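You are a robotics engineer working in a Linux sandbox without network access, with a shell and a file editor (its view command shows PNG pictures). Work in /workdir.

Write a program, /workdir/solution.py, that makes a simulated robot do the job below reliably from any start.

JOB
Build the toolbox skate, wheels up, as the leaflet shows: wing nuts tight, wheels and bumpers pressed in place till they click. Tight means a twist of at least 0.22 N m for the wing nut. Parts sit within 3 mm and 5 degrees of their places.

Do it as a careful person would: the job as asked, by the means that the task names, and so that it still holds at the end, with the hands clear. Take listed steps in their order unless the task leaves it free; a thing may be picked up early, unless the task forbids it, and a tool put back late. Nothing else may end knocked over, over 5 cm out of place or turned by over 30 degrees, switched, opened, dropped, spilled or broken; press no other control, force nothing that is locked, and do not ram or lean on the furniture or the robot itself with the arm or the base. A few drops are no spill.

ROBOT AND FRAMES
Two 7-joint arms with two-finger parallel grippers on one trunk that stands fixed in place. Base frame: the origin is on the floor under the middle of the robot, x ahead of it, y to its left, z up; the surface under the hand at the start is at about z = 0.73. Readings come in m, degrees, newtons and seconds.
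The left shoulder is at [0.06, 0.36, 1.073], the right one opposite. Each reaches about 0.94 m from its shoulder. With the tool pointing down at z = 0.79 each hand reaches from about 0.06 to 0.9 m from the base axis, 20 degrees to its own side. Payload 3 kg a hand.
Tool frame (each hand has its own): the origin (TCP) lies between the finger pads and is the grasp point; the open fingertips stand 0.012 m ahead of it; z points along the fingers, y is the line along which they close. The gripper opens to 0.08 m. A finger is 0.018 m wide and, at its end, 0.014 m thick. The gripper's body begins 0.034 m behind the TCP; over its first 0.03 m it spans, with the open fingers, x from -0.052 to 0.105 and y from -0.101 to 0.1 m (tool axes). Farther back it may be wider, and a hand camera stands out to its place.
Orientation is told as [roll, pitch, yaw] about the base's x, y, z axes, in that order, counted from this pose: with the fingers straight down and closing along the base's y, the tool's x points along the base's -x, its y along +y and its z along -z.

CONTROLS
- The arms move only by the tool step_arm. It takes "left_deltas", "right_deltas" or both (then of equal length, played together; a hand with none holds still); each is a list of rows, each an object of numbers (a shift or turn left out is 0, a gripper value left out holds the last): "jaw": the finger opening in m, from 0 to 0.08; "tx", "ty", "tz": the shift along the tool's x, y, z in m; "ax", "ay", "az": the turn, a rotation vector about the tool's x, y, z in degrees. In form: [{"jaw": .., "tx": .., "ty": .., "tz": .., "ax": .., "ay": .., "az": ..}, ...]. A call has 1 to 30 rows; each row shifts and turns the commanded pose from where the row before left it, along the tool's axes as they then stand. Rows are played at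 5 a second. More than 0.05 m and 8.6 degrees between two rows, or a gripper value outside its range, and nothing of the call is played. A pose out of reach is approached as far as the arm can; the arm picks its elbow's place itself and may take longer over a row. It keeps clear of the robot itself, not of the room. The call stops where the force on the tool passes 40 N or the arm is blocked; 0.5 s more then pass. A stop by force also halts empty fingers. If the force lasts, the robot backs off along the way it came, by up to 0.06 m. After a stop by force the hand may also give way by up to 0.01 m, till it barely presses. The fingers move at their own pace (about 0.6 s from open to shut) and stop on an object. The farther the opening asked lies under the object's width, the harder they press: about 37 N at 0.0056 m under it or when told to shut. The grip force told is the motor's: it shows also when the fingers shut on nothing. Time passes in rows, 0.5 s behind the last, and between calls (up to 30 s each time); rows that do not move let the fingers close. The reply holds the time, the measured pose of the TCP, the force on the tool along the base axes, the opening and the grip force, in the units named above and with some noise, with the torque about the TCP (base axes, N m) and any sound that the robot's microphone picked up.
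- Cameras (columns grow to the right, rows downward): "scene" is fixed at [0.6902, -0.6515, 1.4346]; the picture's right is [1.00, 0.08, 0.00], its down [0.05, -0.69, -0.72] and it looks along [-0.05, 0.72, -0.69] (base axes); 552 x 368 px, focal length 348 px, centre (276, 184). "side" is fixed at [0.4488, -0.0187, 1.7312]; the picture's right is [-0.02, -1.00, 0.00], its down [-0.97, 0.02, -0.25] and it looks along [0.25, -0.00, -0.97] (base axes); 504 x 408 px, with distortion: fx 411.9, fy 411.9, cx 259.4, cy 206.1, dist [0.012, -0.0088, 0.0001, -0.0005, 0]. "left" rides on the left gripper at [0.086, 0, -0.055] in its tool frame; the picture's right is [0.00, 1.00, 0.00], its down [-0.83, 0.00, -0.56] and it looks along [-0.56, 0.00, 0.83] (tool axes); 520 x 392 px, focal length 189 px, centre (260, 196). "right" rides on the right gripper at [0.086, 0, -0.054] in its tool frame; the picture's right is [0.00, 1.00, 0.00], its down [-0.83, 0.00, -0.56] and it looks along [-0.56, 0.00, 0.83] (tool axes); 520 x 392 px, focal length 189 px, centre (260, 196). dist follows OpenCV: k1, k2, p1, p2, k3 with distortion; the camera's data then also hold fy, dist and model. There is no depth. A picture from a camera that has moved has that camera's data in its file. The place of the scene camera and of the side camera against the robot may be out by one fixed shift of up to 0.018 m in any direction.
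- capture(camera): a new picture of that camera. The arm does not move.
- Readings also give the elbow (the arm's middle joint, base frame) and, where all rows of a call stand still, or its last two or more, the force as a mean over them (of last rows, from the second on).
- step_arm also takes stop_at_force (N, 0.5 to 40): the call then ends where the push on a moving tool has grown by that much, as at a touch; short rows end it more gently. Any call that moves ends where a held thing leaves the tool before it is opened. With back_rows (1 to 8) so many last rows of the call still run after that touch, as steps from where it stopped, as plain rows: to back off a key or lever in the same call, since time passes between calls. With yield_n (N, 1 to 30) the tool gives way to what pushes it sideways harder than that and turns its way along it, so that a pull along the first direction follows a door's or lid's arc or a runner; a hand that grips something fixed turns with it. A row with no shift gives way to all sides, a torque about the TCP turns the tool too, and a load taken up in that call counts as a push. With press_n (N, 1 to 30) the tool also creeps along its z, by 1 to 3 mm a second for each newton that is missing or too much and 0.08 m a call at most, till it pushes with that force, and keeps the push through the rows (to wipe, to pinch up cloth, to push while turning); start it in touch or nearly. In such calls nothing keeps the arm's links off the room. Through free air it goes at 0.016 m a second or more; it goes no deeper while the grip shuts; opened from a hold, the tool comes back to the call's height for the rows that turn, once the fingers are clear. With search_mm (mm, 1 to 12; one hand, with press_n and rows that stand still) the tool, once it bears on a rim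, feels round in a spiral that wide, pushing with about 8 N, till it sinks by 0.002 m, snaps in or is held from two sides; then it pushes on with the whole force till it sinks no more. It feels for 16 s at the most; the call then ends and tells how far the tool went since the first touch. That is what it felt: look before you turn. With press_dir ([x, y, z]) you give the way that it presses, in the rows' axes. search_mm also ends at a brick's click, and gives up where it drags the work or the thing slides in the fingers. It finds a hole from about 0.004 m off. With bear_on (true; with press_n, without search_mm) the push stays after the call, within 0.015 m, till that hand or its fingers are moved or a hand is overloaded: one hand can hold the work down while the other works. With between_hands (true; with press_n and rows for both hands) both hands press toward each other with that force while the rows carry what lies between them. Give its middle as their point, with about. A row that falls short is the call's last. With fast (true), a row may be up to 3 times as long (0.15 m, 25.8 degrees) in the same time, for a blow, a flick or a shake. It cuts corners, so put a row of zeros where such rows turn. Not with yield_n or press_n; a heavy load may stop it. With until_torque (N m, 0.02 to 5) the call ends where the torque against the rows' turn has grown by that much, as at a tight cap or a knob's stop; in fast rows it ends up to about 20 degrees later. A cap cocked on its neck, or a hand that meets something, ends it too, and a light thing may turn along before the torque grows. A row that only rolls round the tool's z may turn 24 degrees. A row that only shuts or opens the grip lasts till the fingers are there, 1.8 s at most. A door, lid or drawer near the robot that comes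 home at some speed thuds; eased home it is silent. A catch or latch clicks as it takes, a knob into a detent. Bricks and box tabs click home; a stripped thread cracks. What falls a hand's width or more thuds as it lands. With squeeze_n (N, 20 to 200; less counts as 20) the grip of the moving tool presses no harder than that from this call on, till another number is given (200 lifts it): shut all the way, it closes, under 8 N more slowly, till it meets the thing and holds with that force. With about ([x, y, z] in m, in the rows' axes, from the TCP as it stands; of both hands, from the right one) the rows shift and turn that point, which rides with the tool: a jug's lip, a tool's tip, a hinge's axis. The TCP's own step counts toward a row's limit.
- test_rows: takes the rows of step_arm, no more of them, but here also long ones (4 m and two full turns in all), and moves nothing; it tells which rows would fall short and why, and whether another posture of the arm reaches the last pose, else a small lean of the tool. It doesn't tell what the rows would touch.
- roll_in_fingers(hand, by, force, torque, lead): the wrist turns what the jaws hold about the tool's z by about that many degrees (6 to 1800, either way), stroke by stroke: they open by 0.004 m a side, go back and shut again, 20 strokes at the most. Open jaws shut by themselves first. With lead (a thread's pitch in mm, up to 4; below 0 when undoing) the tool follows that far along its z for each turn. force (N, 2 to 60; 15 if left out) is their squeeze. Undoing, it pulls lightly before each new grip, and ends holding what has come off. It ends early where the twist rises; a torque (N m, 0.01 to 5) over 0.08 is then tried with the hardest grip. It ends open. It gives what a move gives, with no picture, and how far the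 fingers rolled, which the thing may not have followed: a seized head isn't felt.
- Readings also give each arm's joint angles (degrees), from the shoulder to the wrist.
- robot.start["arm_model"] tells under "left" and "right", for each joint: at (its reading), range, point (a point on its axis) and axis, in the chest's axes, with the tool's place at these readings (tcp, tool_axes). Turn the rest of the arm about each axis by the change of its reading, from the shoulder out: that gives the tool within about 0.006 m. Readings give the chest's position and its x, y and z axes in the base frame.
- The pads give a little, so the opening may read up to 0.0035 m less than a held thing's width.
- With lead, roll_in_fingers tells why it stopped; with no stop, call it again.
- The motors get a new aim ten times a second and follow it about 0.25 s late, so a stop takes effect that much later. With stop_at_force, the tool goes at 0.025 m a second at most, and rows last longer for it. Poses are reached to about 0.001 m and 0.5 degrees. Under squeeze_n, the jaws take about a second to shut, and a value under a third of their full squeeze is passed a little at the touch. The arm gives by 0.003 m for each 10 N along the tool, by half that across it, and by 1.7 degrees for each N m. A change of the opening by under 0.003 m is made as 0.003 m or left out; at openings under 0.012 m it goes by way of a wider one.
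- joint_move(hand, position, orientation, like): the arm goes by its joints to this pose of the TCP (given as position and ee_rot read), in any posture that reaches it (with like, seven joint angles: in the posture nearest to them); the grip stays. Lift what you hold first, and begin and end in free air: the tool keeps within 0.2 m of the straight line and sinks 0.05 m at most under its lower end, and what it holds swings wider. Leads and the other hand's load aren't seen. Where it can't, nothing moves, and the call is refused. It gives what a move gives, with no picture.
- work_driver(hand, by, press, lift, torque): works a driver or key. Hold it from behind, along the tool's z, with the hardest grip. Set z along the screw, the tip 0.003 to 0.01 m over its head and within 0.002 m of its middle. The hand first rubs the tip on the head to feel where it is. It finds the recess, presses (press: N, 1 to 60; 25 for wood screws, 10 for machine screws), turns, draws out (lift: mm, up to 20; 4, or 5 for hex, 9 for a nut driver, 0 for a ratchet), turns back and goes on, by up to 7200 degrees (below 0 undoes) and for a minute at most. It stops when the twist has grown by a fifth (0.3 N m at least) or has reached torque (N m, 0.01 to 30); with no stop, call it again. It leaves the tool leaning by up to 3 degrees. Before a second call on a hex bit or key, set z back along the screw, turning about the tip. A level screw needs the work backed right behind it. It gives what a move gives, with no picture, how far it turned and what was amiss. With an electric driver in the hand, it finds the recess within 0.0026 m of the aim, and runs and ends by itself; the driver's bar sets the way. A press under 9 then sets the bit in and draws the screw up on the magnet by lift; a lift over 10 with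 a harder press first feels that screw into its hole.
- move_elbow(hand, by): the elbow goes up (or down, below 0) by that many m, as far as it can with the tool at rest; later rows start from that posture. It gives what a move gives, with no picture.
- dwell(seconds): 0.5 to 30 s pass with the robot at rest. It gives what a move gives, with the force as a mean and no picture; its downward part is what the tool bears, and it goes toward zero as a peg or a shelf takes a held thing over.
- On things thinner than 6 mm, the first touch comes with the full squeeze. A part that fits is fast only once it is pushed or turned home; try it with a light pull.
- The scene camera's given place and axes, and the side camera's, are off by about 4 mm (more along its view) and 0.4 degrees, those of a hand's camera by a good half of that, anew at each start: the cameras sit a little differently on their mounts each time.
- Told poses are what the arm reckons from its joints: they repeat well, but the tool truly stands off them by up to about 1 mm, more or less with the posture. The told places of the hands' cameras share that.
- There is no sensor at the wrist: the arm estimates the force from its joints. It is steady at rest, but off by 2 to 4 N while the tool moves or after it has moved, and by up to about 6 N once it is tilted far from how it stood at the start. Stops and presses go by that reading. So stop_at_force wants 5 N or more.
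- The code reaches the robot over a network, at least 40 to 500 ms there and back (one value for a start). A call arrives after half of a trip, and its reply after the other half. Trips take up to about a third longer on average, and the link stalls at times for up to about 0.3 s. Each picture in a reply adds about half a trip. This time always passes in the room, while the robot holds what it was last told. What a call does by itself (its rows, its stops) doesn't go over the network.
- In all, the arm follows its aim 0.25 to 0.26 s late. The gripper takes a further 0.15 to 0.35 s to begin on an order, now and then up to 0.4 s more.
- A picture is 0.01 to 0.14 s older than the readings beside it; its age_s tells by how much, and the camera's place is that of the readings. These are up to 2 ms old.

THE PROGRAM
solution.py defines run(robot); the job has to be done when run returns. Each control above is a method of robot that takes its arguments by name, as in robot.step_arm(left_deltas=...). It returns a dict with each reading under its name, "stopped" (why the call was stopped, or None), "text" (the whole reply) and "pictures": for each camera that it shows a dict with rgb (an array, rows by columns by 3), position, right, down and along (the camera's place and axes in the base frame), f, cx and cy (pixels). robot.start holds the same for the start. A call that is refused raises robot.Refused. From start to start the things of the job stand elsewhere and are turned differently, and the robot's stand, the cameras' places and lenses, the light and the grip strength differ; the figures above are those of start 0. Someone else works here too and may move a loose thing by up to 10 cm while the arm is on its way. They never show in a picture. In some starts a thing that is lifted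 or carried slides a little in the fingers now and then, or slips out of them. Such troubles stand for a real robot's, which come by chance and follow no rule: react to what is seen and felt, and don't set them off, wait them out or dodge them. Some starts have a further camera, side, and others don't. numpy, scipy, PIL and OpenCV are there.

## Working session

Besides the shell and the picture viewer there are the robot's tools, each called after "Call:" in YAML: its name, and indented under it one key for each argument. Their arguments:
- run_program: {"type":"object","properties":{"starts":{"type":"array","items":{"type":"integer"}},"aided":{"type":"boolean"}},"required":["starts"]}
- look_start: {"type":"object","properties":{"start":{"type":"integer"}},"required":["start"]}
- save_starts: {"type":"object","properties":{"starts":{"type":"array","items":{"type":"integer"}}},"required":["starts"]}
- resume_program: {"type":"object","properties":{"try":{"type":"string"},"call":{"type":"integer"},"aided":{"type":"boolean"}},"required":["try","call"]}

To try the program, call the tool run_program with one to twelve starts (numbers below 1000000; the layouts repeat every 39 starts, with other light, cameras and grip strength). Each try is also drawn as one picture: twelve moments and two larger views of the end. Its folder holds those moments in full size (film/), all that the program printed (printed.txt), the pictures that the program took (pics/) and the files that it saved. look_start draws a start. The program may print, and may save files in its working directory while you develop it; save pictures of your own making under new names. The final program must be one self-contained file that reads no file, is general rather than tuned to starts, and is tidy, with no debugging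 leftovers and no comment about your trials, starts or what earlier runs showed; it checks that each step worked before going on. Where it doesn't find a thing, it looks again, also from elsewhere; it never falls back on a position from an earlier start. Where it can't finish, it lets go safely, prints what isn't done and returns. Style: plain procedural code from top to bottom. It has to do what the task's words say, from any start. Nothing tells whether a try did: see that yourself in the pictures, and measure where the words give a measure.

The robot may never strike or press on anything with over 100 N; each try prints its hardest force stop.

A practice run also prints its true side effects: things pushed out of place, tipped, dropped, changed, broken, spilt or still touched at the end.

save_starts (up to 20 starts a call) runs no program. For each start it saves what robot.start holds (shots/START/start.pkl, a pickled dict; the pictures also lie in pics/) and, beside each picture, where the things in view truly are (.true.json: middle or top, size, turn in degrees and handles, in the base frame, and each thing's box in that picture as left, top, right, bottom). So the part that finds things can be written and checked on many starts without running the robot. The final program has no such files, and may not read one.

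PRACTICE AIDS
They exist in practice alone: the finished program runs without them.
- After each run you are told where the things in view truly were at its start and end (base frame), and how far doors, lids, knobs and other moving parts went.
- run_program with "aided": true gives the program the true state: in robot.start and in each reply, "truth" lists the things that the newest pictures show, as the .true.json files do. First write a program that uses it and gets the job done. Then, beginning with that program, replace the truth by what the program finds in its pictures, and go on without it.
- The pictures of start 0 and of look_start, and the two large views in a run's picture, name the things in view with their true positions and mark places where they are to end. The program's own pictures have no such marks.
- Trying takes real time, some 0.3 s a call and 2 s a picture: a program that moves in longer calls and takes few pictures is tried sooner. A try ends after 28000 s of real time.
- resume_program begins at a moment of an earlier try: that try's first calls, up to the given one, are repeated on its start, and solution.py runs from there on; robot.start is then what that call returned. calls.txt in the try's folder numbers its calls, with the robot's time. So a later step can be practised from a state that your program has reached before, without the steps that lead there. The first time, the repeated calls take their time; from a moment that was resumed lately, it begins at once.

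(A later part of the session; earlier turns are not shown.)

```bash
cd /workdir/src; cat f_plan.py
```

```text
# ---------------------------------------------------------------- choosing grips

def grip(centre, width, tilt=0, closing=0, back=0, mounts=False, base=np.eye(4)):
    """The tool's pose on a part: closing along its y, or turned from there, and tilted about that line."""
    pose = base @ frame(np.array(centre) * MM, pitch=tilt, yaw=closing) @ DOWN @ frame((0, 0, -back * MM))
    return dict(pose=pose, held=pose, width=width * MM, span=width * MM, mounts=mounts, slant=0.35, rough=False)


def tip_depth(tilt):
    """How far under the TCP the tilted fingers end (mm)."""
    return 12 * np.cos(np.radians(tilt)) + 9 * abs(np.sin(np.radians(tilt)))


def low_grip(width, tilt, closing=0, mounts=False, base=np.eye(4)):
    """A grip with the fingertips just over the part's foot."""
    return grip((0, 0, tip_depth(tilt) + 2.5), width, tilt, closing, 0, mounts, base)


def leaning_grip(tilt, closing, lean):
    """A grip on a fork's cheeks from one side, for more reach; the fork rights itself as the jaws shut."""
    straight_on = grip((0, 0, 20), 36, tilt, closing, mounts=True)
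    pose = frame((0, 0, 24.5 * MM), roll=lean) @ frame(pitch=tilt, yaw=closing) @ DOWN
    return dict(straight_on, pose=pose, span=42 * MM)


TILTS = (0, 8, -8, 16, -16, 24, -24, 32, -32, 40, -40, 48, -48)
GRIPS = {
    # By the cheeks, and by the tail of a fork that lies on its side.
    "fork": [grip((0, 0, 20), 36, tilt, closing, 4, abs(tilt) < 35) for closing in (0, 180) for tilt in TILTS]
    + [leaning_grip(tilt, closing, lean) for closing in (0, 180) for tilt in (0, 16, -16) for lean in (15, -15)]
    + [dict(grip((0, 0, 0), 3.5, 0, closing, base=frame((-0.042, 0.013 * side, 1.75 * MM), roll=-90 * side)),
            span=8 * MM, slant=0.6) for side in (1, -1) for closing in (0, 180)],
    # By the hub, by the wing tips, askew so that the jaws turn it, and by the wing tips of a nut on its side.
    "wing nut": [low_grip(17, tilt, 0, tilt == 0) for tilt in TILTS] + [low_grip(35, tilt, 90) for tilt in TILTS]
    + [dict(low_grip(17, tilt), pose=low_grip(17, tilt, closing)["pose"], span=26 * MM)
       for tilt in TILTS[:1] + TILTS[5:] for closing in (15, -15, 30, -30, 45, -45)]
    + [dict(grip((0, tip_depth(90 - tilt) - 6.8, 16.5 if tilt < 80 else 12), 29, k * tilt, k * 90), span=35 * MM)
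       for tilt in (40, 48, 56, 70, 90) for k in (1, -1)],
    # By the sides over the axle, and across the tread.
    "wheel": [grip((0, 0, 22.5), 23, closing=90, mounts=True, base=frame(pitch=90))]
    + [grip((0, 0, 0), 50, tilt, 0, 3, abs(tilt) > 75) for tilt in TILTS + (53, -53, 58, -58, 68, -68, 80, -80, 90)],
    # Across the rim, from a face and from the side.
    "bumper": [low_grip(34, tilt, 0, abs(tilt) < 35, frame((0, 0, -7 * MM))) for tilt in TILTS + (56, -56)]
    + [grip((0, 0, 0), 34, 90)],
}

# How to let go of a part: (cost, pose at that moment, pose it falls into, turns about the vertical).
# A cost of 20 or more means that it has to be turned over further.
RELEASES = {
    "fork": [(0, resting("fork"), resting("fork"), range(0, 360, 45))]
    + [(2, resting("fork", roll=55 * k, height=7), resting("fork"), range(0, 360, 90)) for k in (1, -1)]
    + [(6, resting("fork", pitch=55 * k), resting("fork"), range(0, 360, 90)) for k in (1, -1)],
    "wing nut": [(0, resting("wing nut"), resting("wing nut"), range(0, 180, 45)),
                 (2, resting("wing nut", roll=18), resting("wing nut"), range(0, 360, 60)),
                 (20, resting("wing nut", roll=90), resting("wing nut", roll=90), range(0, 360, 60))],
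    "wheel": [(cost, resting("wheel", pitch=pitch), resting("wheel", pitch=pitch), yaws)
              for cost, pitch, yaws in ((0, 90, range(0, 180, 30)), (20, 0, [0]))],
    "bumper": [(cost, resting("bumper", pitch=pitch), resting("bumper", pitch=pitch), yaws)
               for cost, pitch, yaws in ((0, 0, [0]), (20, 90, range(0, 180, 45)))],
}


def backed(pose, by):
    """The tool's pose on its way in: higher, with the pads staying in their planes."""
    return shifted(pose, unit((0, 0, 1) - pose[:3, 1] * pose[2, 1]) * by)


def squared(kind, pose):
    """The same part with its frame chosen, and small errors removed, so that the jaws can close level."""
    if kind in ("wheel", "bumper") and pose[2, 2] < 0:
        pose = pose @ frame(roll=180)
    tilt, heading = tilt_of(pose), np.degrees(np.arctan2(pose[1, 2], pose[0, 2]))
    if kind == "wing nut" and 65 < tilt < 115:
        return frame(pose[:3, 3], roll=90, yaw=heading + 90)
    if kind in ("fork", "wing nut"):
        return frame(pose[:3, 3], yaw=yaw_of(pose)) if tilt < 4 else pose
    tilt = next((level for level in (0, 90) if abs(tilt - level) < 5), tilt)
    return frame(pose[:3, 3], pitch=tilt, yaw=heading if tilt else 0)


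def grip_options(hand, kind, pose, room, among=None, purpose="take"):
    """For each grip with which the hand can take, put or mount a part at this pose: (cost, tool pose, jaw opening)."""
    threading = purpose == "mount" and kind == "wing nut"
    turned = pose @ (SPINS if threading else SYMMETRIES[kind])
    spin_now = state["reply"][hand + "_joint angles"][6]
    options = {}
    for number in range(len(GRIPS[kind])) if among is None else among:
        choice = state["grips"][kind][number]
        if purpose == "mount" and not choice["mounts"]:
            continue
        poses = turned @ choice["pose" if purpose == "take" else "held"]
        poses = poses[(poses[:, 2, 2] < -0.5) & (abs(poses[:, 2, 1]) < choice["slant"])]
        if not len(poses):
            continue
        spin = posture(hand, poses)[3]
        costs = (strain(hand, poses) + (180 - tilt_of(poses)) / (20 if purpose == "mount" else 30)
                 + 8 * np.minimum(abs(poses[:, 2, 1]), 0.35) + abs(spin - spin_now) / 400)
        if threading:
            middle = spin - 90 * state["spin sense"][hand]
            costs += strain(hand, poses @ frame(yaw=180)) + ((middle - np.mean(state["spin range"][hand])) / 40) ** 2
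        for i in np.argsort(costs):
            if costs[i] >= options.get(number, (np.inf,))[0]:
                break
            for spare, extra in ((12 * MM, 0), (7 * MM, 0.7)):
                opening = min(choice["span" if purpose == "take" else "width"] + spare, 0.08)
                way_in = [backed(poses[i], back) for back in ((0, 0.015, 0.03) if abs(poses[i, 2, 1]) > 0.05 else (0,))]
                gap = clearance(hand, np.array(way_in), hand_boxes(opening), room).min()
                cost = costs[i] + extra + max(5 * MM - gap, 0) / (2.5 * MM)
                if gap > 0.5 * MM and cost < options.get(number, (np.inf,))[0]:
                    options[number] = (cost, poses[i], opening)
                if gap > 3 * MM or gap < -3 * MM:
                    break
    return options


def free_spots(kind, room):
    """Places on the bare table, the roomiest and handiest first."""
    bare = state["table"] & (room["heights"] < TABLE + 1 * MM)
    free = cv2.distanceTransform(bare.astype(np.uint8), cv2.DIST_L2, 5) * CELL
    handy = norm((GRID - (state["deck"][0, 3] - 0.16, state["deck"][1, 3] / 2)) * (1, 0.6), axis=2)
    merit = (1 + np.minimum(free, 0.11) - 0.25 * handy) * (free > (0.07 if kind == "fork" else 0.05))
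    return peaks(merit, 14, 55, 0.5)


def plan_set_down(part, hand, takes, mounts):
    """Where to set a part down with one of the grips in takes, so that it is best taken again."""
    kind = part["kind"]
    room = make_room(things_about(part))
    spots = free_spots(kind, room)
    best = None
    for rank, release, rest, yaws in RELEASES[kind]:
        for order, (x, y) in enumerate(spots):
            if best and best["cost"] < rank + 0.25 * order + 3:
                break
            for yaw in yaws:
                place = frame((x, y, 0), yaw=yaw)
                puts = grip_options(hand, kind, place @ release, room, takes, "put")
                if not puts:
                    continue
                number = min(puts, key=lambda n: puts[n][0] + takes[n][0])
                cost = rank + 0.25 * order + puts[number][0] + takes[number][0]
                if best and cost > best["cost"]:
                    continue
                cost += onward_cost(kind, place @ rest, room, mounts) if rank < 20 else upending_cost(kind, place @ rest, room)
                if not best or cost < best["cost"]:
                    best = dict(cost=cost, part=part, hand=hand, grip=number, take=takes[number], put=puts[number],
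                                place=None, release=place @ release, rest=place @ rest)
    return best


def onward_cost(kind, pose, room, mounts):
    """What it costs to take a part from here and mount it."""
    costs = [15]
    for hand in HANDS:
        places = [options for (own, _), options in mounts.items() if own == hand]
        takes = grip_options(hand, kind, pose, room, {number for options in places for number in options})
        costs += [takes[n][0] + options[n][0] for options in places for n in options if n in takes]
    return min(costs)


def upending_cost(kind, pose, room):
    """What it costs to take a part from here with a grip tilted enough to turn it over."""
    steep = [n for n, choice in enumerate(GRIPS[kind]) if 0.55 < abs(choice["pose"][2, 2]) < 0.7]
    return min([15] + [option[0] for hand in HANDS for option in grip_options(hand, kind, pose, room, steep).values()])


def mount_options(kind):
    room = make_room(things_about())
    return {(hand, place): grip_options(hand, kind, state["deck"] @ PLACES[kind][place], room, purpose="mount")
            for hand in HANDS for place in range(4) if place not in state["mounted"][kind]}


# Points by which a part can be pinched in any direction (mm).
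PINCH_POINTS = {"fork": box([0], (-16.4, 16.4), (22, 28)), "wing nut": np.array([(0, 0, 6), (14, 0, 14), (-14, 0, 14)]),
                "wheel": box([0], [0], (-4, 4)), "bumper": box([0], [0], (-3, 3))}


def rate_pinches(hand, part, room, values):
    """Costs, tool poses and openings of pinches, each given as tilt, lean, heading, and the place
    between the jaws (mm) and the number of its pinch point."""
    kind = part["kind"]
    poses = np.tile(np.eye(4), (len(values), 1, 1))
    poses[:, :3, :3] = Rotation.from_euler("yxz", values[:, :3], degrees=True).as_matrix() @ DOWN[:3, :3]
    points = apply(part["pose"], PINCH_POINTS[kind][values[:, 6].astype(int)] * MM)
    poses[:, :3, 3] = points - (poses[:, :3, :3] @ values[:, 3:6, None])[..., 0] * MM
    _, lean, _, x, y, z, _ = values.T
    costs = (strain(hand, poses) + (180 - tilt_of(poses)) / 30 + abs(lean) / 20 + (x / 5) ** 2 + abs(y) / 10
             + (np.maximum(z - 2, 0) / 5) ** 2)
    _, closing, along = (part["pose"][:3, :3].T @ poses[:, :3, :3]).transpose(2, 1, 0)
    costs += 5 * abs(closing[2]) * norm(closing[:2], axis=0)
    if kind in ("fork", "wing nut"):
        costs += 4 * abs(closing[0] * closing[1]) + 20 * np.maximum(along[2] - 0.2, 0)
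    costs[(abs(x) > 7) | (z > 9.5) | (z < -6) | (abs(lean) > 27) | (tilt_of(poses) < 120)] = np.inf
    edges = apply(part["pose"], SHAPES[kind]["samples"][:, :3])
    openings = np.zeros(len(values))
    for i in np.flatnonzero(np.isfinite(costs)):
        local = apply(inv(poses[i]), edges)
        swept = (abs(local[:, 0]) < 13 * MM) & (local[:, 2] < 16 * MM)
        openings[i] = 2 * abs(local[swept, 1]).max(initial=0) + 9 * MM
        gap = min(clearance(hand, poses[i][None], hand_boxes(openings[i]), room)[0], local[:, 2].min() + 32 * MM)
        costs[i] += max(5 * MM - gap, 0) / (1.5 * MM) + 100 * (gap < -6 * MM or openings[i] > 0.08)
    return costs, poses, openings


def plan_pinch(part, mounts):
    """For a part that no usual grip suits: a rough pinch, found by a random search, to set it down in the open."""
    kind, room = part["kind"], make_room(things_about(part))
    chance = np.random.default_rng(len(state["failures"]) + state["searches"][kind])
    low, high = np.array([(-56, -25, 0, -6, -22, -4, 0), (56, 25, 360, 6, 22, 9, len(PINCH_POINTS[kind]))])
    for hand in sorted(HANDS, key=lambda hand: norm(state["shoulder"][hand] - part["pose"][:3, 3])):
        values = chance.uniform(low, high, (3000, 7))
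        for spread in np.linspace(0.12, 0.02, 14):
            best = values[np.argsort(rate_pinches(hand, part, room, values)[0])[:25]]
            near = np.repeat(best, 14, axis=0) + chance.normal(size=(350, 7)) * spread * (110, 50, 110, 12, 44, 13, 0)
            values = np.vstack([best, near])
        cost, pose, opening = min(zip(*rate_pinches(hand, part, room, values)), key=lambda pinch: pinch[0])
        if cost < 100:
            on_part = inv(squared(kind, part["pose"])) @ pose
            state["grips"][kind].append(dict(pose=on_part, held=on_part, width=opening - 9 * MM, mounts=False, slant=0.6, rough=True))
            plan = plan_set_down(part, hand, {len(state["grips"][kind]) - 1: (cost, pose, opening)}, mounts)
            if plan:
                return plan
    return None


def plan_among(parts, mounts):
    """The best errand with one of these parts: straight to a place, or else to a better spot on the table."""
    direct, indirect = [], []
    for part in parts:
        room, failed = make_room(things_about(part)), failures_at(part)
        for hand in HANDS:
            takes = {n: (cost + 3 * failed.count((hand, n)), *rest) for n, (cost, *rest)
                     in grip_options(hand, part["kind"], squared(part["kind"], part["pose"]), room).items()}
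            extra = 2 * len(failed) + 20 * max(0.45 - part["score"], 0) + 0.5 * parked(hand)
            if takes:
                indirect.append((min(option[0] for option in takes.values()) + extra, extra, part, hand, takes))
            for (own, place), puts in mounts.items():
                sole = not mounts[HANDS[hand == "left"], place]
                way = distance(part["pose"], state["deck"] @ PLACES[part["kind"]][place])
                direct += [dict(cost=takes[n][0] + puts[n][0] + extra - 1.5 * sole + 2 * way, part=part, hand=hand, grip=n,
                                take=takes[n], put=puts[n], place=place) for n in puts if own == hand and n in takes]
    best = min(direct, key=lambda plan: plan["cost"], default=None)
    for least, extra, part, hand, takes in sorted(indirect, key=lambda item: item[0])[:3]:
        if not best or best["cost"] > least + 5.5:
            plan = plan_set_down(part, hand, takes, mounts)
            if plan and (not best or plan["cost"] + extra + 3.5 < best["cost"]):
                best = dict(plan, cost=plan["cost"] + extra + 3.5)
    return best


def plan_next(kind):
    """The next errand for a kind. Parts that fell on the deck come first, as they may be in the way;
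    then far parts, while the arms can still reach low over the deck."""
    mounts = mount_options(kind)
    parts = [part for part in state["loose"] if part["kind"] == kind]
    fresh = [part for part in parts if len(failures_at(part)) < 3]
    fallen = [part for part in fresh if over_deck(middle_of(kind, part["pose"]), 0)]
    far = [part for part in fresh if all(norm((part["pose"][:3, 3] - state["shoulder"][hand])[:2]) > 0.8 for hand in HANDS)]
    for some in (fallen, far, fresh, parts) if any(mounts.values()) else ():
        plan = plan_among(some, mounts) if some is not parts else None
        for part in some:
            plan = plan or plan_pinch(part, mounts)
        if plan:
            return plan
    return None


def plan_clearing(kind):
    """An errand that takes a loose part of another kind out of the way of this kind's parts and places."""
    points = [middle_of(kind, part["pose"]) for part in state["loose"] if part["kind"] == kind]
    points += [(state["deck"] @ PLACES[kind][i])[:3, 3] for i in range(4) if i not in state["mounted"][kind]]
    others = [(norm(points - middle_of(part["kind"], part["pose"]), axis=1).min(), part)
              for part in state["loose"] if part["kind"] != kind]
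    for apart, part in sorted(others, key=lambda item: item[0]):
        plan = apart < 0.09 and (plan_among([part], {}) or plan_pinch(part, {}))
        if plan:
            return plan
    return None
```

```bash
cd /workdir/src; cat g_handle.py
```

```text
# ---------------------------------------------------------------- taking and setting down

def note(*words):
    pass


def nearby(point, without=None, within=0.25):
    """The parts near a point, which may hide what lies behind them."""
    return [(kind, pose) for kind, pose in known_parts(without) if norm(middle_of(kind, pose) - point) < within]


def in_front(view, kind, pose, without=None):
    """A copy of the view without what stands between the camera and this part."""
    eye, middle = camera(view)[:3, 3], middle_of(kind, pose)
    foot = apply(pose, SHAPES[kind]["corners"])[:, 2].min()
    solids = [corners for other, at in nearby(middle, without) if norm(middle_of(other, at) - middle) > 5 * MM
              for corners in solids_at(other, at)
              if corners[:, 2].max() > foot + 2 * MM and norm(corners.mean(0) - eye) < norm(middle - eye)]
    return dict(view, clear=view["clear"] & ~silhouette(view, solids, 2))


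def refind(part, view):
    """Fits a loose part afresh in a near view. Tells whether it is still about where it was."""
    kind, pose = part["kind"], part["pose"]
    view = in_front(view, kind, pose, part)
    level = kind != "wheel" and tilt_of(squared(kind, pose)) < 2
    pivot = frame(middle_of(kind, pose))
    turned = [pivot @ frame(yaw=yaw) @ inv(pivot) @ pose for yaw in range(-12, 13, 4)]
    score, pose = best_fit(kind, turned, [view], 8, 1, (4, 4, 0.3, 0.3, 0.3, 6) if level else (4, 4, 0.7, 4, 4, 5), 2)
    note("refind", kind, score, (middle_of(kind, pose) - middle_of(kind, part["pose"])) / MM, angle(pose, part["pose"]))
    if score > SURE:
        part.update(pose=pose, score=score)
    return score > SURE


def forget(part):
    """Strikes a part off the list; it is then looked for where it last was."""
    state["loose"] = [other for other in state["loose"] if other is not part]
    state["lost"] = (part["kind"], middle_of(part["kind"], part["pose"]))


def take(plan):
    """Hovers over the part, looks at it once more, and grips it."""
    hand, part, (_, pose, opening) = plan["hand"], plan["part"], plan["take"]
    kind, choice = part["kind"], state["grips"][part["kind"]][plan["grip"]]
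    room = make_room(things_about(part))
    least = min(clearance(hand, pose[None], hand_boxes(opening), room)[0] - 2.5 * MM, -0.5 * MM)
    travel(hand, backed(pose, 0.05), max(opening, 0.028))
    if not refind(part, look(hand)):
        forget(part)
        raise Failed(f"the {kind} is not where it was seen")
    poses = squared(kind, part["pose"]) @ SYMMETRIES[kind] @ choice["pose"]
    poses = poses[(angle(poses, pose) < 25) & (abs(poses[:, 2, 1]) < choice["slant"] + 0.03)]
    poses = poses[np.argsort(angle(poses, pose) + 30 * abs(poses[:, 2, 1]))]
    poses = poses[(clearance(hand, poses, hand_boxes(opening), room) > least) & (posture(hand, poses)[0] < FULL_STRETCH + 1 * MM)]
    if not len(poses):
        raise Failed(f"the grip does not suit the {kind} as it lies")
    pose = poses[0]
    if opening < 0.028:
        set_jaws(hand, opening)
    settle(hand, backed(pose, 0.05), 2.5 * MM)
    rows = rows_along(straight(tool(hand), backed(pose, 0.045), 0.005) + straight(backed(pose, 0.045), pose, 0.005)[1:])
    forget(part)
    if play(hand, rows, stop_at_force=10) and distance(tool(hand), pose) > 2 * MM:
        note("met", (tool(hand) - pose)[:3, 3] / MM, state["reply"][hand + "_force"])
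        move(hand, backed(pose, 0.05), 0.02)
        raise Failed(f"the fingers met something over the {kind}")
    settle(hand, pose, 1.3 * MM)
    set_jaws(hand, 0)
    note("grip", kind, opening_of(hand) / MM, state["reply"][hand + "_finger_force"], (tool(hand) - pose)[:3, 3] / MM)
    width = opening_of(hand) if choice["rough"] else choice["width"]
    if not holding(hand, width):
        let_go(hand, opening)
        raise Failed(f"the jaws missed the {kind}")
    state["lost"] = None
    state["held"] = dict(hand=hand, kind=kind, width=width, opening=opening, number=plan["grip"], grip=choice["held"],
                         rough=choice["rough"], tries=0)


def held_pose():
    return tool(state["held"]["hand"]) @ inv(state["held"]["grip"])


def check_hold():
    held = state["held"]
    if not holding(held["hand"], held["width"]):
        raise Failed(f"the {held['kind']} has left the fingers")


def measure_grip(view):
    """Measures how the held part sits in the fingers, since it may have slid down or tipped."""
    check_hold()
    held = state["held"]
    kind, at = held["kind"], view["tool"]
    ahead = unit(np.cross(at[:3, 1], (0, 0, 1)))
    axes = np.eye(4)
    axes[:3, :3] = np.c_[ahead, at[:3, 1], np.cross(ahead, at[:3, 1])]
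    # A bumper is squashed by the grip, so its size in the picture says nothing of its distance.
    free = np.array([kind != "bumper", 1, 1, 1, 1, 40 if kind == "wing nut" else 1])
    reaches = (5, 4, 3, 2, 1.5)
    expected = at @ inv(held["grip"])
    pose = fit(kind, expected, [view], free * (2, 1, 0.5 * free[0], 0.3, 0.7, 0.3), reaches, axes)
    score = support(kind, pose, [view], False)
    tipped = [at @ frame(pitch=pitch) @ inv(held["grip"]) for pitch in range(-42, 43, 6) if kind == "fork" or abs(pitch) < 25]
    starts = match(kind, tipped, [view], 12, 1, np.array([ahead * free[0], axes[:3, 2]]))[:3]
    slid = [fit(kind, start, [view], free * (3, 1, 3, 0.3, 6, 0.3), reaches, axes) for start in [pose] + starts]
    other_score, other = max(((support(kind, other, [view], False), other) for other in slid), key=lambda item: item[0])
    show = lambda p: np.r_[axes[:3, :3].T @ (p - expected)[:3, 3] / MM, Rotation.from_matrix((inv(axes) @ p @ inv(expected) @ axes)[:3, :3]).as_rotvec(degrees=True)]
    note("in hand", kind, score, show(pose), other_score, show(other))
    if other_score > score + 0.06:
        score, pose = other_score, other
    if score > 0.45:
        held["grip"] = inv(pose) @ at


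def aligned(kind, target, near):
    """The tool pose, nearest to a planned one, that brings the held part to the target."""
    turns = [frame(yaw=yaw) for yaw in np.arange(0, 360, 0.5)]
    if kind == "fork" or (kind == "wing nut" and tilt_of(target) > 5):
        turns = SYMMETRIES[kind]
    elif kind != "wing nut":
        turns += [frame(roll=180) @ turn for turn in turns]
    poses = target @ np.array(turns) @ state["held"]["grip"]
    return poses[angle(poses, near).argmin()]


def let_go(hand, opening):
    """Opens the jaws and draws the hand back."""
    state["held"] = None
    rows = rows_along(straight(tool(hand), backed(tool(hand), 0.045), 0.015))
    play(hand, [{"jaw": float(min(opening, 0.08))}] + rows + [{}])


def lower(hand, goal, beyond, force, step=1 * MM):
    """Goes down toward a pose, and a little beyond, till it bears. Tells how far over the pose it then is."""
    move(hand, raised(goal, -beyond), step, stop_at_force=force)
    if state["held"]:
        check_hold()
    return tool(hand)[2, 3] - goal[2, 3]


def resists_pull(hand, by):
    """Pulls upward with about 2 N for each mm. Tells whether the held part stays down."""
    low = tool(hand)
    move(hand, raised(low, by), 2 * MM)
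    check_hold()
    note("pulled", (tool(hand) - low)[2, 3] / MM, state["reply"][hand + "_force"])
    return tool(hand)[2, 3] - low[2, 3] < 0.4 * by


def set_down(plan):
    """Lowers the held part onto the table and lets go. If it lies other than planned, it is looked for."""
    hand, held, (_, planned, opening) = plan["hand"], state["held"], plan["put"]
    kind, room = held["kind"], make_room(things_about())
    travel(hand, over_things(planned[None], hand_boxes(opening, held), room, 0.016)[0])
    if not held["rough"]:
        measure_grip(look(hand))
    goal = aligned(kind, plan["release"], planned)
    able = (not held["rough"] and np.isfinite(strain(hand, goal[None])[0])
            and clearance(hand, goal[None], hand_boxes(opening), room)[0] > -2 * MM)
    goal = goal if able else planned
    settle(hand, over_things(goal[None], hand_boxes(opening, held), room, 0.009)[0], 2 * MM)
    over = lower(hand, goal, 5 * MM, 5, 1 * MM)
    note("set down", kind, able, over / MM)
    let_go(hand, max(opening, opening_of(hand) + 7 * MM))
    if able and abs(over) < 6 * MM:
        state["loose"].append(dict(kind=kind, pose=plan["rest"], score=1))
    else:
        state["lost"] = (kind, middle_of(kind, plan["rest"]))


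# ---------------------------------------------------------------- mounting

THREAD_PITCH = 1.25 * MM
WING_ROOM = 42 * MM
TIGHT = 0.62  # N m as read: the twist asked for, and the most that the reading is off by
ENTRY = {"fork": 13.5 * MM, "wing nut": 10 * MM, "wheel": 12.5 * MM, "bumper": 12.3 * MM}


def deck_seen(view):
    """The deck as it lies against this hand here; the arm's own small errors change with its posture."""
    things = nearby(view["tool"][:3, 3], within=0.4)
    if state["held"]:
        things.append((state["held"]["kind"], view["tool"] @ inv(state["held"]["grip"])))
    view = hiding(view, things)
    deck = fit("deck", state["deck"], [view], (2, 2, 0.4, 0.05, 0.05, 0.2))
    if edge_support(view, "deck", deck)[0] < 0.35:
        deck = best_fit("deck", [state["deck"] @ frame(yaw=yaw) for yaw in range(-6, 7, 2)], [view], 20, 2,
                        (4, 4, 0.4, 0.05, 0.05, 2), 2, False)[1]
        deck = state["deck"] = deck if edge_support(view, "deck", deck)[0] > 0.5 else state["deck"]
    note("deck", edge_support(view, "deck", deck), (inv(state["deck"]) @ deck)[:3, 3] / MM)
    return deck


def aim(plan):
    """Hovers over the place and sights part and deck. Gives the tool's pose with the part seated."""
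    hand, kind = plan["hand"], state["held"]["kind"]
    hover = 0.04 if kind == "wheel" else ENTRY[kind] + 0.012
    goal = aligned(kind, state["deck"] @ PLACES[kind][plan["place"]], plan["put"][1])
    if distance(tool(hand), goal) > hover + 0.01 or angle(tool(hand), goal) > 10:
        travel(hand, raised(goal, hover))
    for _ in range(3):
        settle(hand, raised(goal, hover), 2.5 * MM)
        view = look(hand)
        measure_grip(view)
        before, goal = goal, aligned(kind, deck_seen(view) @ PLACES[kind][plan["place"]], plan["put"][1])
        if (clearance(hand, goal[None], hand_boxes(state["held"]["width"]), make_room(things_about()))[0] < -2.5 * MM
                or angle(goal, plan["put"][1]) > (8 if kind == "wing nut" else 35)):
            raise Failed(f"the {kind} has slid too far in the fingers")
        if distance(before, goal) < 4 * MM and angle(before, goal) < 4:
            break
    settle(hand, raised(goal, hover if kind == "wheel" else ENTRY[kind] + 4 * MM), 0.6 * MM)
    return goal


def feel_in(hand, goal, force=10):
    """Feels round for the hole from where the part bears. Gives the goal as that has shifted it."""
    play(hand, [{}], press_n=force, search_mm=3, press_dir=(-tool(hand)[2, :3]).tolist())
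    note("search", (tool(hand) - goal)[:3, 3] / MM, state["reply"]["stopped"], state["heard"])
    check_hold()
    return shifted(goal, (tool(hand) - goal)[:3, 3] * (1, 1, 0))


def seat_fork(hand, goal):
    over = lower(hand, goal, 4 * MM, 9, 2 * MM)
    note("fork over", over / MM)
    for _ in range(2):
        if over > 2.5 * MM:
            goal = feel_in(hand, goal)
            over = tool(hand)[2, 3] - goal[2, 3]
    return over < 2.5 * MM


def clicked():
    return "snap" in state["heard"] or "click" in state["heard"]


def press_home(hand, goal):
    """Pushes a wheel or a bumper over its catch. Tells whether it clicked, or else holds against a light pull."""
    for force in (22, 30, 36):
        if not clicked():
            over = lower(hand, goal, 20 * MM, force, 1.5 * MM)
            note("press", force, over / MM, state["heard"], state["reply"][hand + "_force"])
    return clicked() or (tool(hand)[2, 3] - goal[2, 3] < 2.5 * MM and resists_pull(hand, 4 * MM))


def seat_wheel(hand, goal):
    over = lower(hand, goal, 0, 8, 3 * MM)
    note("wheel over", over / MM)
    return over < 8 * MM and press_home(hand, goal)


def seat_bumper(hand, goal):
    over = lower(hand, goal, 0, 13, 1.5 * MM)
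    note("bumper over", over / MM, opening_of(hand) / MM)
    if over > 6 * MM and not clicked():
        goal = feel_in(hand, goal, 13)
    return (clicked() or tool(hand)[2, 3] - goal[2, 3] < 6 * MM) and press_home(hand, goal)


def turned_about(pose, centre, degrees):
    """The pose turned clockwise, as seen from above, about a vertical line."""
    return frame(centre, yaw=-degrees) @ frame(-centre) @ pose


def turn_rows(degrees, pace):
    count = int(np.ceil(abs(degrees) / pace))
    return [{"az": float(degrees / count)}] * count


def tighten(hand, stud):
    """Runs a started nut down in half turns, in the middle of the wrist's range, till it resists the twist."""
    seat = state["deck"] @ PLACES["wing nut"][0]
    height = np.clip(held_pose()[2, 3] - seat[2, 3], 0, 8 * MM)
    spin = state["reply"][hand + "_joint angles"][6] - np.mean(state["spin range"][hand])
    last = yaw_of(tool(hand)) - 90 - spin * state["spin sense"][hand]
    level = (seat @ GRIPS["wing nut"][0]["pose"])[2, 3] + height
    set_jaws(hand, WING_ROOM)
    settle(hand, frame(np.r_[stud[:2], level], yaw=yaw_of(tool(hand)) + 180) @ DOWN, 0.6 * MM)
    for _ in range(24):
        left = (yaw_of(tool(hand)) - last + 90) % 360 - 90
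        rows = [{"jaw": WING_ROOM}]
        if left < 60:
            sink = float(np.clip(height, 0, THREAD_PITCH / 2))
            rows += turn_rows(-180, 22.5) + [{"tz": sink}]
            left, height = left + 180, height - sink
        play(hand, rows + [{"jaw": 0}])
        if not 10 * MM < opening_of(hand) < 38 * MM:
            break
        stopped = play(hand, turn_rows(left, 22.5 if height > 2.5 * MM else 8), until_torque=0.5)
        note("stroke", left, height / MM, state["reply"][hand + "_torque"][2], opening_of(hand) / MM, state["reply"][hand + "_force"], bool(stopped))
        for _ in range(6 if stopped else 0):
            if state["reply"][hand + "_torque"][2] < TIGHT:
                play(hand, turn_rows(8, 4) + [{}] * 2)
                note("tight", state["reply"][hand + "_torque"][2])
        if state["reply"][hand + "_torque"][2] >= TIGHT:
            return
    let_go(hand, WING_ROOM)
    state["lost"] = ("wing nut", stud)
    raise Failed("the wing nut did not get tight")


def seat_nut(hand, goal):
    """Sets the nut on its stud and gives it half a turn; if a light pull then finds it caught, tightens it."""
    over = lower(hand, goal, -5 * MM, 6)
    note("nut over", over / MM)
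    if over > 9.5 * MM:
        feel_in(hand, goal, 8)
    start, stud = tool(hand), held_pose()[:3, 3]
    stopped = play(hand, rows_along([turned_about(start, stud, degrees) for degrees in np.linspace(0, 180, 24)]), press_n=6)
    low = tool(hand)
    note("nut turned", stopped, (low[2, 3] - goal[2, 3]) / MM, state["reply"][hand + "_force"])
    if not resists_pull(hand, 8 * MM):
        play(hand, [{"tz": -0.015}] + turn_rows(-max(angle(start, low), 1), 22.5))
        return False
    tighten(hand, (start + low)[:3, 3] / 2 if angle(start, low) > 170 else stud)
    return True


def shows_seated(view, kind, place):
    target = deck_seen(view) @ PLACES[kind][place]
    poses = target @ SPINS[:12 if kind == "wing nut" else 1]
    score, pose = best_fit(kind, poses, [in_front(view, kind, target)], 9, 1, (4, 4, 0, 0, 0, 8), 2, False)
    note("seat", kind, score, (pose - target)[:3, 3] / MM)
    return score > 0.45 and distance(pose, target) < 2.5 * MM


def mount(plan):
    """Brings the held part to its place, seats it, lets go and checks it in a picture."""
    hand, kind, place = plan["hand"], state["held"]["kind"], plan["place"]
    seat = {"fork": seat_fork, "wing nut": seat_nut, "wheel": seat_wheel, "bumper": seat_bumper}[kind]
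    for _ in range(3):
        goal = aim(plan)
        state["heard"] = ""
        if seat(hand, goal):
            break
        move(hand, raised(goal, 0.03), 0.01)
    else:
        raise Failed(f"the {kind} did not go in")
    let_go(hand, plan["put"][2])
    state["mounted"][kind].append(place)
    point = middle_of(kind, state["deck"] @ PLACES[kind][place])
    if not (shows_seated(look(hand), kind, place) or any(shows_seated(view, kind, place) for view in views_of(point, 0.1, 2))):
        state["mounted"][kind].remove(place)
        state["lost"] = (kind, point)
        raise Failed(f"the {kind} does not sit in its place")


def stays_fast(hand):
    """A part taken from about its place may be fast there already; if so, it is finished there and left."""
    held = state["held"]
    kind, pose = held["kind"], held_pose()
    for place in set(range(4)) - set(state["mounted"][kind]):
        off = (pose - state["deck"] @ PLACES[kind][place])[:3, 3]
        if norm(off[:2]) < 4 * MM and off[2] < ENTRY[kind] and resists_pull(hand, (8 if kind == "wing nut" else 4) * MM):
            if kind == "wing nut":
                tighten(hand, pose[:3, 3])
            elif kind != "fork":
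                lower(hand, pose @ held["grip"], 20 * MM, 30, 1.5 * MM)
            let_go(hand, max(held["opening"], WING_ROOM))
            state["mounted"][kind].append(place)
            return True
    return False
```

```bash
cd /workdir/src; cat h_run.py
```

```text
# ---------------------------------------------------------------- the job

MOST_STEPS = 150
MOST_SEARCHES = 6


def put_aside():
    """Sets the held part down on the table, to take it afresh."""
    held = state["held"]
    plan = plan_set_down(held, held["hand"], {held["number"]: (0, None, None)}, mount_options(held["kind"]))
    if plan is None:
        raise Failed(f"no place to set the {held['kind']} down")
    set_down(plan)


def put_down_here():
    """Lowers the held part onto whatever is under it, and lets go."""
    held = state["held"]
    hand, pose = held["hand"], held_pose()
    if holding(hand, held["width"]):
        move(hand, raised(tool(hand), TABLE - pose[2, 3]), 2 * MM, stop_at_force=6)
    state["lost"] = (held["kind"], pose[:3, 3])
    let_go(hand, held["opening"])


def run_errand(plan):
    part = plan["part"]
    note("PLAN", part["kind"], plan["hand"], plan["place"], plan["grip"], plan["cost"], middle_of(part["kind"], part["pose"]))
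    try:
        take(plan)
        if not stays_fast(plan["hand"]):
            set_down(plan) if plan["place"] is None else mount(plan)
    except Failed:
        state["failures"].append((part["kind"], middle_of(part["kind"], part["pose"]), (plan["hand"], plan["grip"])))
        raise


def advance(kind):
    """Does the next thing that is needed to get a kind mounted."""
    held = state["held"]
    if held and holding(held["hand"], held["width"]) and held["tries"] < 2:
        held["tries"] += 1
        put_aside()
    elif held:
        put_down_here()
    elif state["lost"]:
        (lost, point), state["lost"] = state["lost"], None
        search(lost, np.r_[point[:2], TABLE + 0.01])
    else:
        plan = plan_next(kind) or (plan_clearing(kind) if state["searches"][kind] and not missing(kind) else None)
        if plan:
            run_errand(plan)
        else:
            note("LOOK")
            state["searches"][kind] += 1
            state["loose"] = [part for part in state["loose"] if part["kind"] != kind]
            search(kind)


def unfinished():
    return [kind for kind in KINDS if len(state["mounted"][kind]) < 4]


def run(robot):
    if not survey(begin(robot)):
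        print("Not done: the deck was not found, so nothing is mounted.")
        return
    for _ in range(MOST_STEPS):
        if not unfinished() or state["searches"][unfinished()[0]] > MOST_SEARCHES:
            break
        try:
            advance(unfinished()[0])
        except Failed as trouble:
            note("FAILED", trouble)
            print(f"Trying again: {trouble}.")
    try:
        if state["held"]:
            put_down_here()
        for hand in HANDS:
            park(hand)
    except Failed as trouble:
        print(f"The hands may not be clear: {trouble}.")
    for kind in unfinished():
        print(f"Not done: {4 - len(state['mounted'][kind])} of the 4 {kind}s are not mounted.")
```

```bash
cd /workdir/src; cat d_room.py; cat ../w/dev.py ../w/lg.py ../w/pic.py ../w/t18.py ../w/tail.py ../w/build.sh; ls ../runs | tail -30
```

```text
# ---------------------------------------------------------------- reach and clearance

UPPER_ARM, FOREARM, FOREARM_BEND = 0.3266, 0.3928, np.radians(12.1)
WRIST_BACK, WRIST_ASIDE, LINK_RADIUS = 0.207, 0.088, 0.058
FULL_STRETCH = 0.716

# The hand's body as boxes in the tool frame (mm): palm, side box, camera in three steps, its rod, flange.
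BODY = [((-21, 21), (-102, 102), (-100, -34)), ((-52, -21), (-18, 18), (-82, -43)),
        ((74, 91), (-15, 15), (-76, -44)), ((91, 100), (-15, 15), (-78, -52)), ((100, 109), (-15, 15), (-78, -61)),
        ((21, 90), (-8, 8), (-90, -58)), ((-62, 62), (-62, 62), (-160, -105))]


def posture(hand, poses):
    """For tool poses, with the elbow up: the arm's stretch, its last three joint angles, points on its links."""
    shoulder = state["shoulder"][hand]
    z = poses[:, :3, 2]
    back = poses[:, :3, 3] - WRIST_BACK * z
    forearm = unit(back - shoulder)
    for _ in range(6):
        outward = unit(forearm - z * (forearm * z).sum(1, keepdims=True))
        wrist = back - WRIST_ASIDE * outward
        stretch = norm(wrist - shoulder, axis=1)
        line = unit(wrist - shoulder)
        across = unit(np.cross((0, 0, 1), line))
        cosine = (stretch ** 2 + FOREARM ** 2 - UPPER_ARM ** 2) / (2 * stretch * FOREARM)
        dip = (np.arccos(np.clip(cosine, -1, 1)) + FOREARM_BEND)[:, None]
        forearm = line * np.cos(dip) + np.cross(across, line) * np.sin(dip)
    hinge = np.cross(outward, z)
    roll = np.arctan2((np.cross(across, hinge) * forearm).sum(1), (across * hinge).sum(1))
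    bend = np.arccos(np.clip((forearm * z).sum(1), -1, 1))
    spin = np.arctan2(-(poses[:, :3, 1] * outward).sum(1), -(poses[:, :3, 0] * outward).sum(1))
    spin = np.degrees(spin) * state["spin sense"][hand]
    lowest = np.mean(state["spin range"][hand]) - 180
    links = np.stack([back, wrist, wrist + 0.07 * hinge, wrist - 0.07 * hinge, wrist - 0.12 * forearm,
                      wrist - 0.24 * forearm], 1)
    return stretch, np.degrees(roll), np.degrees(bend), (spin - lowest) % 360 + lowest, links


def strain(hand, poses):
    """What these tool poses cost the arm; infinite where it can't take them."""
    stretch, roll, bend, spin, _ = posture(hand, poses)
    low, high = state["spin range"][hand]
    spare = np.minimum(spin - low, high - spin)
    able = (stretch < FULL_STRETCH) & (stretch > 0.27) & (abs(roll) < 115) & (bend > 14) & (bend < 170) & (spare > 7)
    cost = ((np.maximum(stretch - 0.68, 0) / 0.02) ** 2 + np.maximum(abs(roll) - 45, 0) / 40 + np.maximum(30 - bend, 0) / 15
            + np.maximum(25 - spare, 0) / 15)
    return np.where(able, cost, np.inf)


def things_about(without=None):
    things = [(name, state[name]) for name in ("deck", "tray", "leaflet") if state[name] is not None]
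    return things + known_parts(without)


def make_room(things):
    """What the hands must keep off: a map of heights, and points on the things' edges."""
    heights = np.where(state["clutter"], TABLE + 35 * MM, TABLE).astype(np.float32)
    rim = state["clutter"] & (cv2.erode(state["clutter"].astype(np.uint8), disc(1)) == 0)
    points = [np.c_[GRID[rim], heights[rim]][::2]]
    for kind, pose in things:
        samples = SHAPES[kind]["samples"]
        placed = apply(pose, samples[:, :3])
        points.append(placed[np.unique(np.rint(placed / (4 * MM)), axis=0, return_index=True)[1]])
        for corners, planes in zip(solids_at(kind, pose), SHAPES[kind]["planes"]):
            planes = planes @ inv(pose)
            (i, j), (k, m) = cell_of(corners.min(0)), cell_of(corners.max(0)) + 1
            rise = np.where(abs(planes[:, 2]) < 1e-6, 1e-6, planes[:, 2])
            level = -(GRID[i:k, j:m] @ planes[:, :2].T + planes[:, 3]) / rise
            top, bottom = np.where(rise > 0, level, np.inf).min(2), np.where(rise < 0, level, -np.inf).max(2)
            heights[i:k, j:m] = np.maximum(heights[i:k, j:m], np.where(top >= bottom, top, 0))
    return dict(heights=heights, points=np.vstack(points).astype(np.float32))


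def cell_of(points):
    return np.clip(np.rint((points[..., :2] - GRID[0, 0]) / CELL).astype(int), 0, np.array(GRID.shape[:2]) - 1)


def height_over(room, points):
    cells = cell_of(points)
    return points[..., 2] - room["heights"][cells[..., 0], cells[..., 1]]


def box_gaps(boxes, points):
    """The least distance of the points from each box; below zero inside."""
    outside = abs(points[:, None] - boxes.mean(2)) - np.diff(boxes)[..., 0] / 2
    return (norm(np.maximum(outside, 0), axis=2) + np.minimum(outside.max(2), 0)).min(0, initial=1)


def hand_boxes(opening, held=None):
    """The hand as boxes in the tool frame (m): four for the fingers, then its body and what it holds."""
    half = opening / 2 / MM
    fingers = [((-x, x), sorted((k * half, k * (half + thick))), z) for k in (1, -1)
               for x, thick, z in ((9, 14, (-9, 12)), (12, 24, (-34, -9)))]
    boxes = np.array(fingers + BODY) * MM
    if held is not None:
        corners = apply(inv(held["grip"]), SHAPES[held["kind"]]["corners"])
        boxes = np.vstack([boxes, [np.c_[corners.min(0), corners.max(0)]]])
    return boxes


def clearance(hand, poses, boxes, room):
    """The room left round hand and arm at each tool pose (m), less what their outline may be off by."""
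    corners = np.array([box(*sides) for sides in boxes])
    links = posture(hand, poses)[4]
    gaps = []
    for pose, centres in zip(poses, links):
        near = room["points"][norm(room["points"] - pose[:3, 3], axis=1) < 0.22]
        beside = box_gaps(boxes, apply(inv(pose), near))
        above = height_over(room, apply(pose, corners)).min(1)
        arm = min(norm(room["points"][::3, None] - centres, axis=2).min(), height_over(room, centres).min())
        gaps.append(min(beside[:4].min(), 5 * above[:4].min(), beside[4:].min() - 2 * MM, above[4:].min() - 2 * MM,
                        arm - LINK_RADIUS - 5 * MM))
    return np.array(gaps)
import glob,pickle,json,time,sys,os
os.environ['OMP_NUM_THREADS']='1';os.environ['OPENBLAS_NUM_THREADS']='1'
exec(''.join(open(f).read() for f in sorted(glob.glob('/workdir/src/[a-y]_*.py'))))
cv2.setNumThreads(1)
np.set_printoptions(suppress=True,linewidth=170,precision=4)
NAME={'fork':'wheel fork','wing nut':'wing nut','wheel':'skate wheel','bumper':'corner bumper'}
def tool_of(r,h): return frame(r[h+"_position"],*r[h+"_ee_rot"])@DOWN
def init(d):
    state.clear();state.update({'mount':{h:inv(tool_of(d,h))@told_camera(d['pictures'][h]) for h in HANDS},'mount error':{h:np.eye(4) for h in HANDS},'calibrated':set(),'table colour':{},'mounted':{k:[] for k in KINDS},'leaflet':None,'tray':None})
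def truth(s):
    out=[]
    for f in glob.glob(f'/workdir/shots/{s%39}/pics/*.true.json'):
        for t in json.load(open(f))['things']:
            if not any(o['centre']==t['centre'] for o in out): out.append(t)
    return out
def draw(view,rgb,things,sc=2):
    im=cv2.resize(rgb,None,fx=sc,fy=sc,interpolation=cv2.INTER_CUBIC)
    m=cv2.resize(view['clear'].astype(np.uint8),None,fx=sc,fy=sc,interpolation=0);im[cv2.Canny(m*255,50,100)>0]=(255,0,255)
    for k,p in things:
        for a in (outline(view,k,p)[1]+.5)*sc-.5:
            if abs(a).max()<1e4: cv2.circle(im,(int(round(a[0])),int(round(a[1]))),1 if sc>2 else 0,(0,255,0) if k!='bumper' else (0,0,255),-1)
    return im
def sheet(ims,cols,f='m.png'):
    ims=list(ims)
    while len(ims)%cols: ims.append(ims[0]*0)
    cv2.imwrite('/workdir/w/'+f,np.vstack([np.hstack(ims[i:i+cols]) for i in range(0,len(ims),cols)])[...,::-1])
class FakeRobot:
    def __init__(s,d): s.start=d
def shot(s): return pickle.load(open(f'/workdir/shots/{s}/start.pkl','rb'))
def readlog(d):
    out=[];f=open(f'/workdir/runs/{d}/log.pkl','rb')
    while True:
        try: e=pickle.load(f)
        except Exception: break
        for p in e[3].get('pictures',{}).values(): p['rgb']=cv2.imdecode(p['rgb'],1)
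        out.append(e)
    return out
def survey_views(d,n=8):
    L=readlog(d);vs=begin(FakeRobot(L[0][3]))
    for v in vs: v['rgb']=L[0][3]['pictures'][v['hand']]['rgb']
    state['deck']=find_deck(vs)
    for e in [e for e in L if e[1]=='capture'][:n]:
        h=e[2]['camera'];vs.append(make_view(e[3]['pictures'][h],h,.08));vs[-1]['rgb']=e[3]['pictures'][h]['rgb']
    for h in HANDS[::-1]:
        own=[v for v in vs if v['hand']==h];calibrate(own);learn_table_colour(own)
    for v in vs: add_colours(v)
    return vs,L
def compare(k,parts,tr):
    T=[t for t in tr if t['name']==NAME[k]];o=[]
    for sc,P in parts:
        m=middle_of(k,P);t=min(T,key=lambda t:norm(m-t['centre']));e=(m-t['centre'])*1000
        a={'fork':(yaw_of(P)-t['yaw']-90+180)%360-180,'wing nut':(yaw_of(P)-t['yaw']+90)%180-90,'bumper':0,'wheel':np.degrees(np.arccos(abs(P[2,2])))-abs(90-t['tilt'])}[k]
        o.append('%.2f'%sc+('(%.0f %.0f %.0f %.0f°)'%(*e,a) if norm(e)<15 else '[x %.2f %.2f]'%tuple(m[:2])))
    return ' '.join(o)
import zlib
def load_state(L,n):
    e=[e for e in L if e[1]=='note' and e[0]<=n][-1];st=pickle.loads(zlib.decompress(e[2]))
    begin(FakeRobot(L[0][3]));state.update(st);state['reply']=[e for e in L if e[0]<=n and 'left_position' in e[3]][-1][3]
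def view_at(L,n):
    e=[e for e in L if e[0]==n and e[1]=='capture'][0];h=e[2]['camera'];r=[x for x in L if x[0]<n and 'left_position' in x[3]][-1][3]
    v=make_view(e[3]['pictures'][h],h,r[h+'_gripper_width']);v['rgb']=e[3]['pictures'][h]['rgb']
    if h in state['table colour']: add_colours(v)
    return v
def crop(v,things,point,half=60,sc=3,colour=None):
    im=draw(v,v['rgb'],things,sc) if things is not None else cv2.resize(v['rgb'],None,fx=sc,fy=sc,interpolation=cv2.INTER_CUBIC)
    if colour: im[cv2.Canny(cv2.resize(v['colour'][colour].astype(np.uint8)*255,None,fx=sc,fy=sc,interpolation=0),50,100)>0]=(255,0,0)
    c=np.clip(project(v,np.array(point)),0,(519,391)).astype(int)*sc;im=cv2.copyMakeBorder(im,*[half*sc]*4,0)
    return im[c[1]:c[1]+2*half*sc,c[0]:c[0]+2*half*sc]
def saved_views(d):
    s=int(d.split('start')[1])%39;L=readlog(d);begin(FakeRobot(L[0][3]));st=pickle.load(open(f'st{s}.pkl','rb'));state.update(st);vs=[]
    for h in HANDS:
        vs.append(make_view(L[0][3]['pictures'][h],h,.08));vs[-1]['rgb']=L[0][3]['pictures'][h]['rgb'];add_colours(vs[-1])
    return vs+[view_at(L,e[0]) for e in L if e[1]=='capture' and e[0]<=21][:8],truth(s)
exec(open('dev.py').read())
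run=sys.argv[1];a,b=int(sys.argv[2]),int(sys.argv[3])
L=readlog(run)
for n,name,k,r in L:
    if not a<=n<=b or name in('note',): continue
    if name=='capture': print(n,'capture',k['camera'],r.get('time_s'));continue
    if name=='start': continue
    h='left' if ('left_deltas' in k or k.get('hand')=='left') else 'right'
    rows=k.get(h+'_deltas',[])
    o={x:y for x,y in k.items() if 'deltas' not in x}
    j=[round(x['jaw'],4) for x in rows if 'jaw' in x]
    print(n,'%.1f'%r['time_s'],name[:4],h[0],len(rows),j or '',o or '',np.array(r[h+'_position']),np.round(r[h+'_ee_rot']),'F',np.round(r[h+'_force']),'T',np.round(r[h+'_torque'],2),'w',r[h+'_gripper_width'],r[h+'_finger_force'],'J',np.round(r[h+'_joint angles']).astype(int) if len(sys.argv)>4 else '',(r['stopped'] or '')[:90],r.get('heard') or '')
exec(open('dev.py').read())
ims=[]
for a in sys.argv[1:]:
    d,ns=a.split(':');L=readlog(d)
    for n in ns.split(','):
        e=[e for e in L if e[0]==int(n) and e[1]=='capture'][0];im=e[3]['pictures'][e[2]['camera']]['rgb'].copy();cv2.putText(im,d[4:]+':'+n,(5,18),0,.55,(255,0,0),2);ims.append(im)
sheet(ims,min(3,len(ims)))
exec(open('t16.py').read().split('for s,k in')[0])
for s,k in ((2,'fork'),(3,'fork'),(23,'fork'),(24,'wing nut'),(35,'wing nut'),(17,'wheel'),(27,'bumper')):
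    real(s);parts=[p for p in state['loose'] if p['kind']==k]
    part=max(parts,key=lambda p:p['pose'][0,3]) if s!=17 else min(parts,key=lambda p:abs(p['pose'][1,3]+.13))
    state['loose']=[p for p in state['loose'] if KINDS.index(p['kind'])>KINDS.index(k)]+[part]
    for kk in KINDS[:KINDS.index(k)]: state['mounted'][kk]=[0,1,2,3]
    for rep in range(2):
        state['failures']=[0]*rep
        t0=time.time();p=plan_pinch(part,mount_options(k))
        if p is None: print(s,'NONE',time.time()-t0);continue
        _,T,op=p['take'];h=p['hand'];room=make_room(things_about(part));loc=inv(part['pose'])@T
        print(s,k,h,'tcp in part',(loc[:3,3]*1000).round(),'closing',loc[:3,1].round(2),'tilt %.0f'%(180-tilt_of(T)),'open %.0f'%(op*1000),'gap %.1f'%(1000*clearance(h,T[None],hand_boxes(op),room)[0]),'stretch %.3f'%posture(h,T[None])[0][0],'cost %.1f'%p['take'][0],p['rest'][:3,3].round(3),'%.0f'%tilt_of(p['release']),way(h,backed(T,.05),op),'%.0fs'%(time.time()-t0))


def note(*words):
    def f(w):
        if isinstance(w, (float, np.floating)): return '%.2f' % w
        if isinstance(w, (np.ndarray, tuple, list)) and len(w) and isinstance(w[0], (float, np.floating)):
            return '[' + ' '.join(('%.3f' if words[0] in ('PLAN', 'spot') else '%.1f') % x for x in w) + ']'
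        return str(w).replace('\n', ' ')[:70]
    print('%d %.0fs' % (state['robot'].n, state['reply']['time_s']), *map(f, words), file=state['robot'].txt, flush=True)
    if words[0] in ('PLAN', 'FAILED', 'LOOK'):
        state['robot'].note({k: v for k, v in state.items() if k not in ('robot', 'reply', 'bare')})
    if words[0] in ('FAILED', 'LOOK'):
        state['robot'].bad += 1
        if state['robot'].bad > MAXBAD: raise SystemExit('too many failures')


MAXBAD = 14
_run = run
def run(robot):
    robot = Logged(robot); robot.txt = open('notes.txt', 'w'); robot.bad = 0
    try: _run(robot)
    except SystemExit as e: print(e)
    print({k: len(v) for k, v in state['mounted'].items()}, 'failures', robot.bad)
#!/bin/bash
# build.sh tail-files...
cd /workdir; cat src/[a-y]_*.py > solution.py
for f in "$@"; do cat $f >> solution.py; done
python3 -m py_compile solution.py && wc -l solution.py
005_start0
006_start0
007_start0
008_start0
009_start21
009_start3
009_start31
009_start5
010_start0
011_start2
011_start5
012_start53
012_start55
012_start56
012_start57
012_start58
012_start63
012_start77
013_start42
013_start62
013_start66
013_start74
014_start2
014_start3
014_start5
014_start56
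014_start62
014_start63
014_start66
014_start74
```

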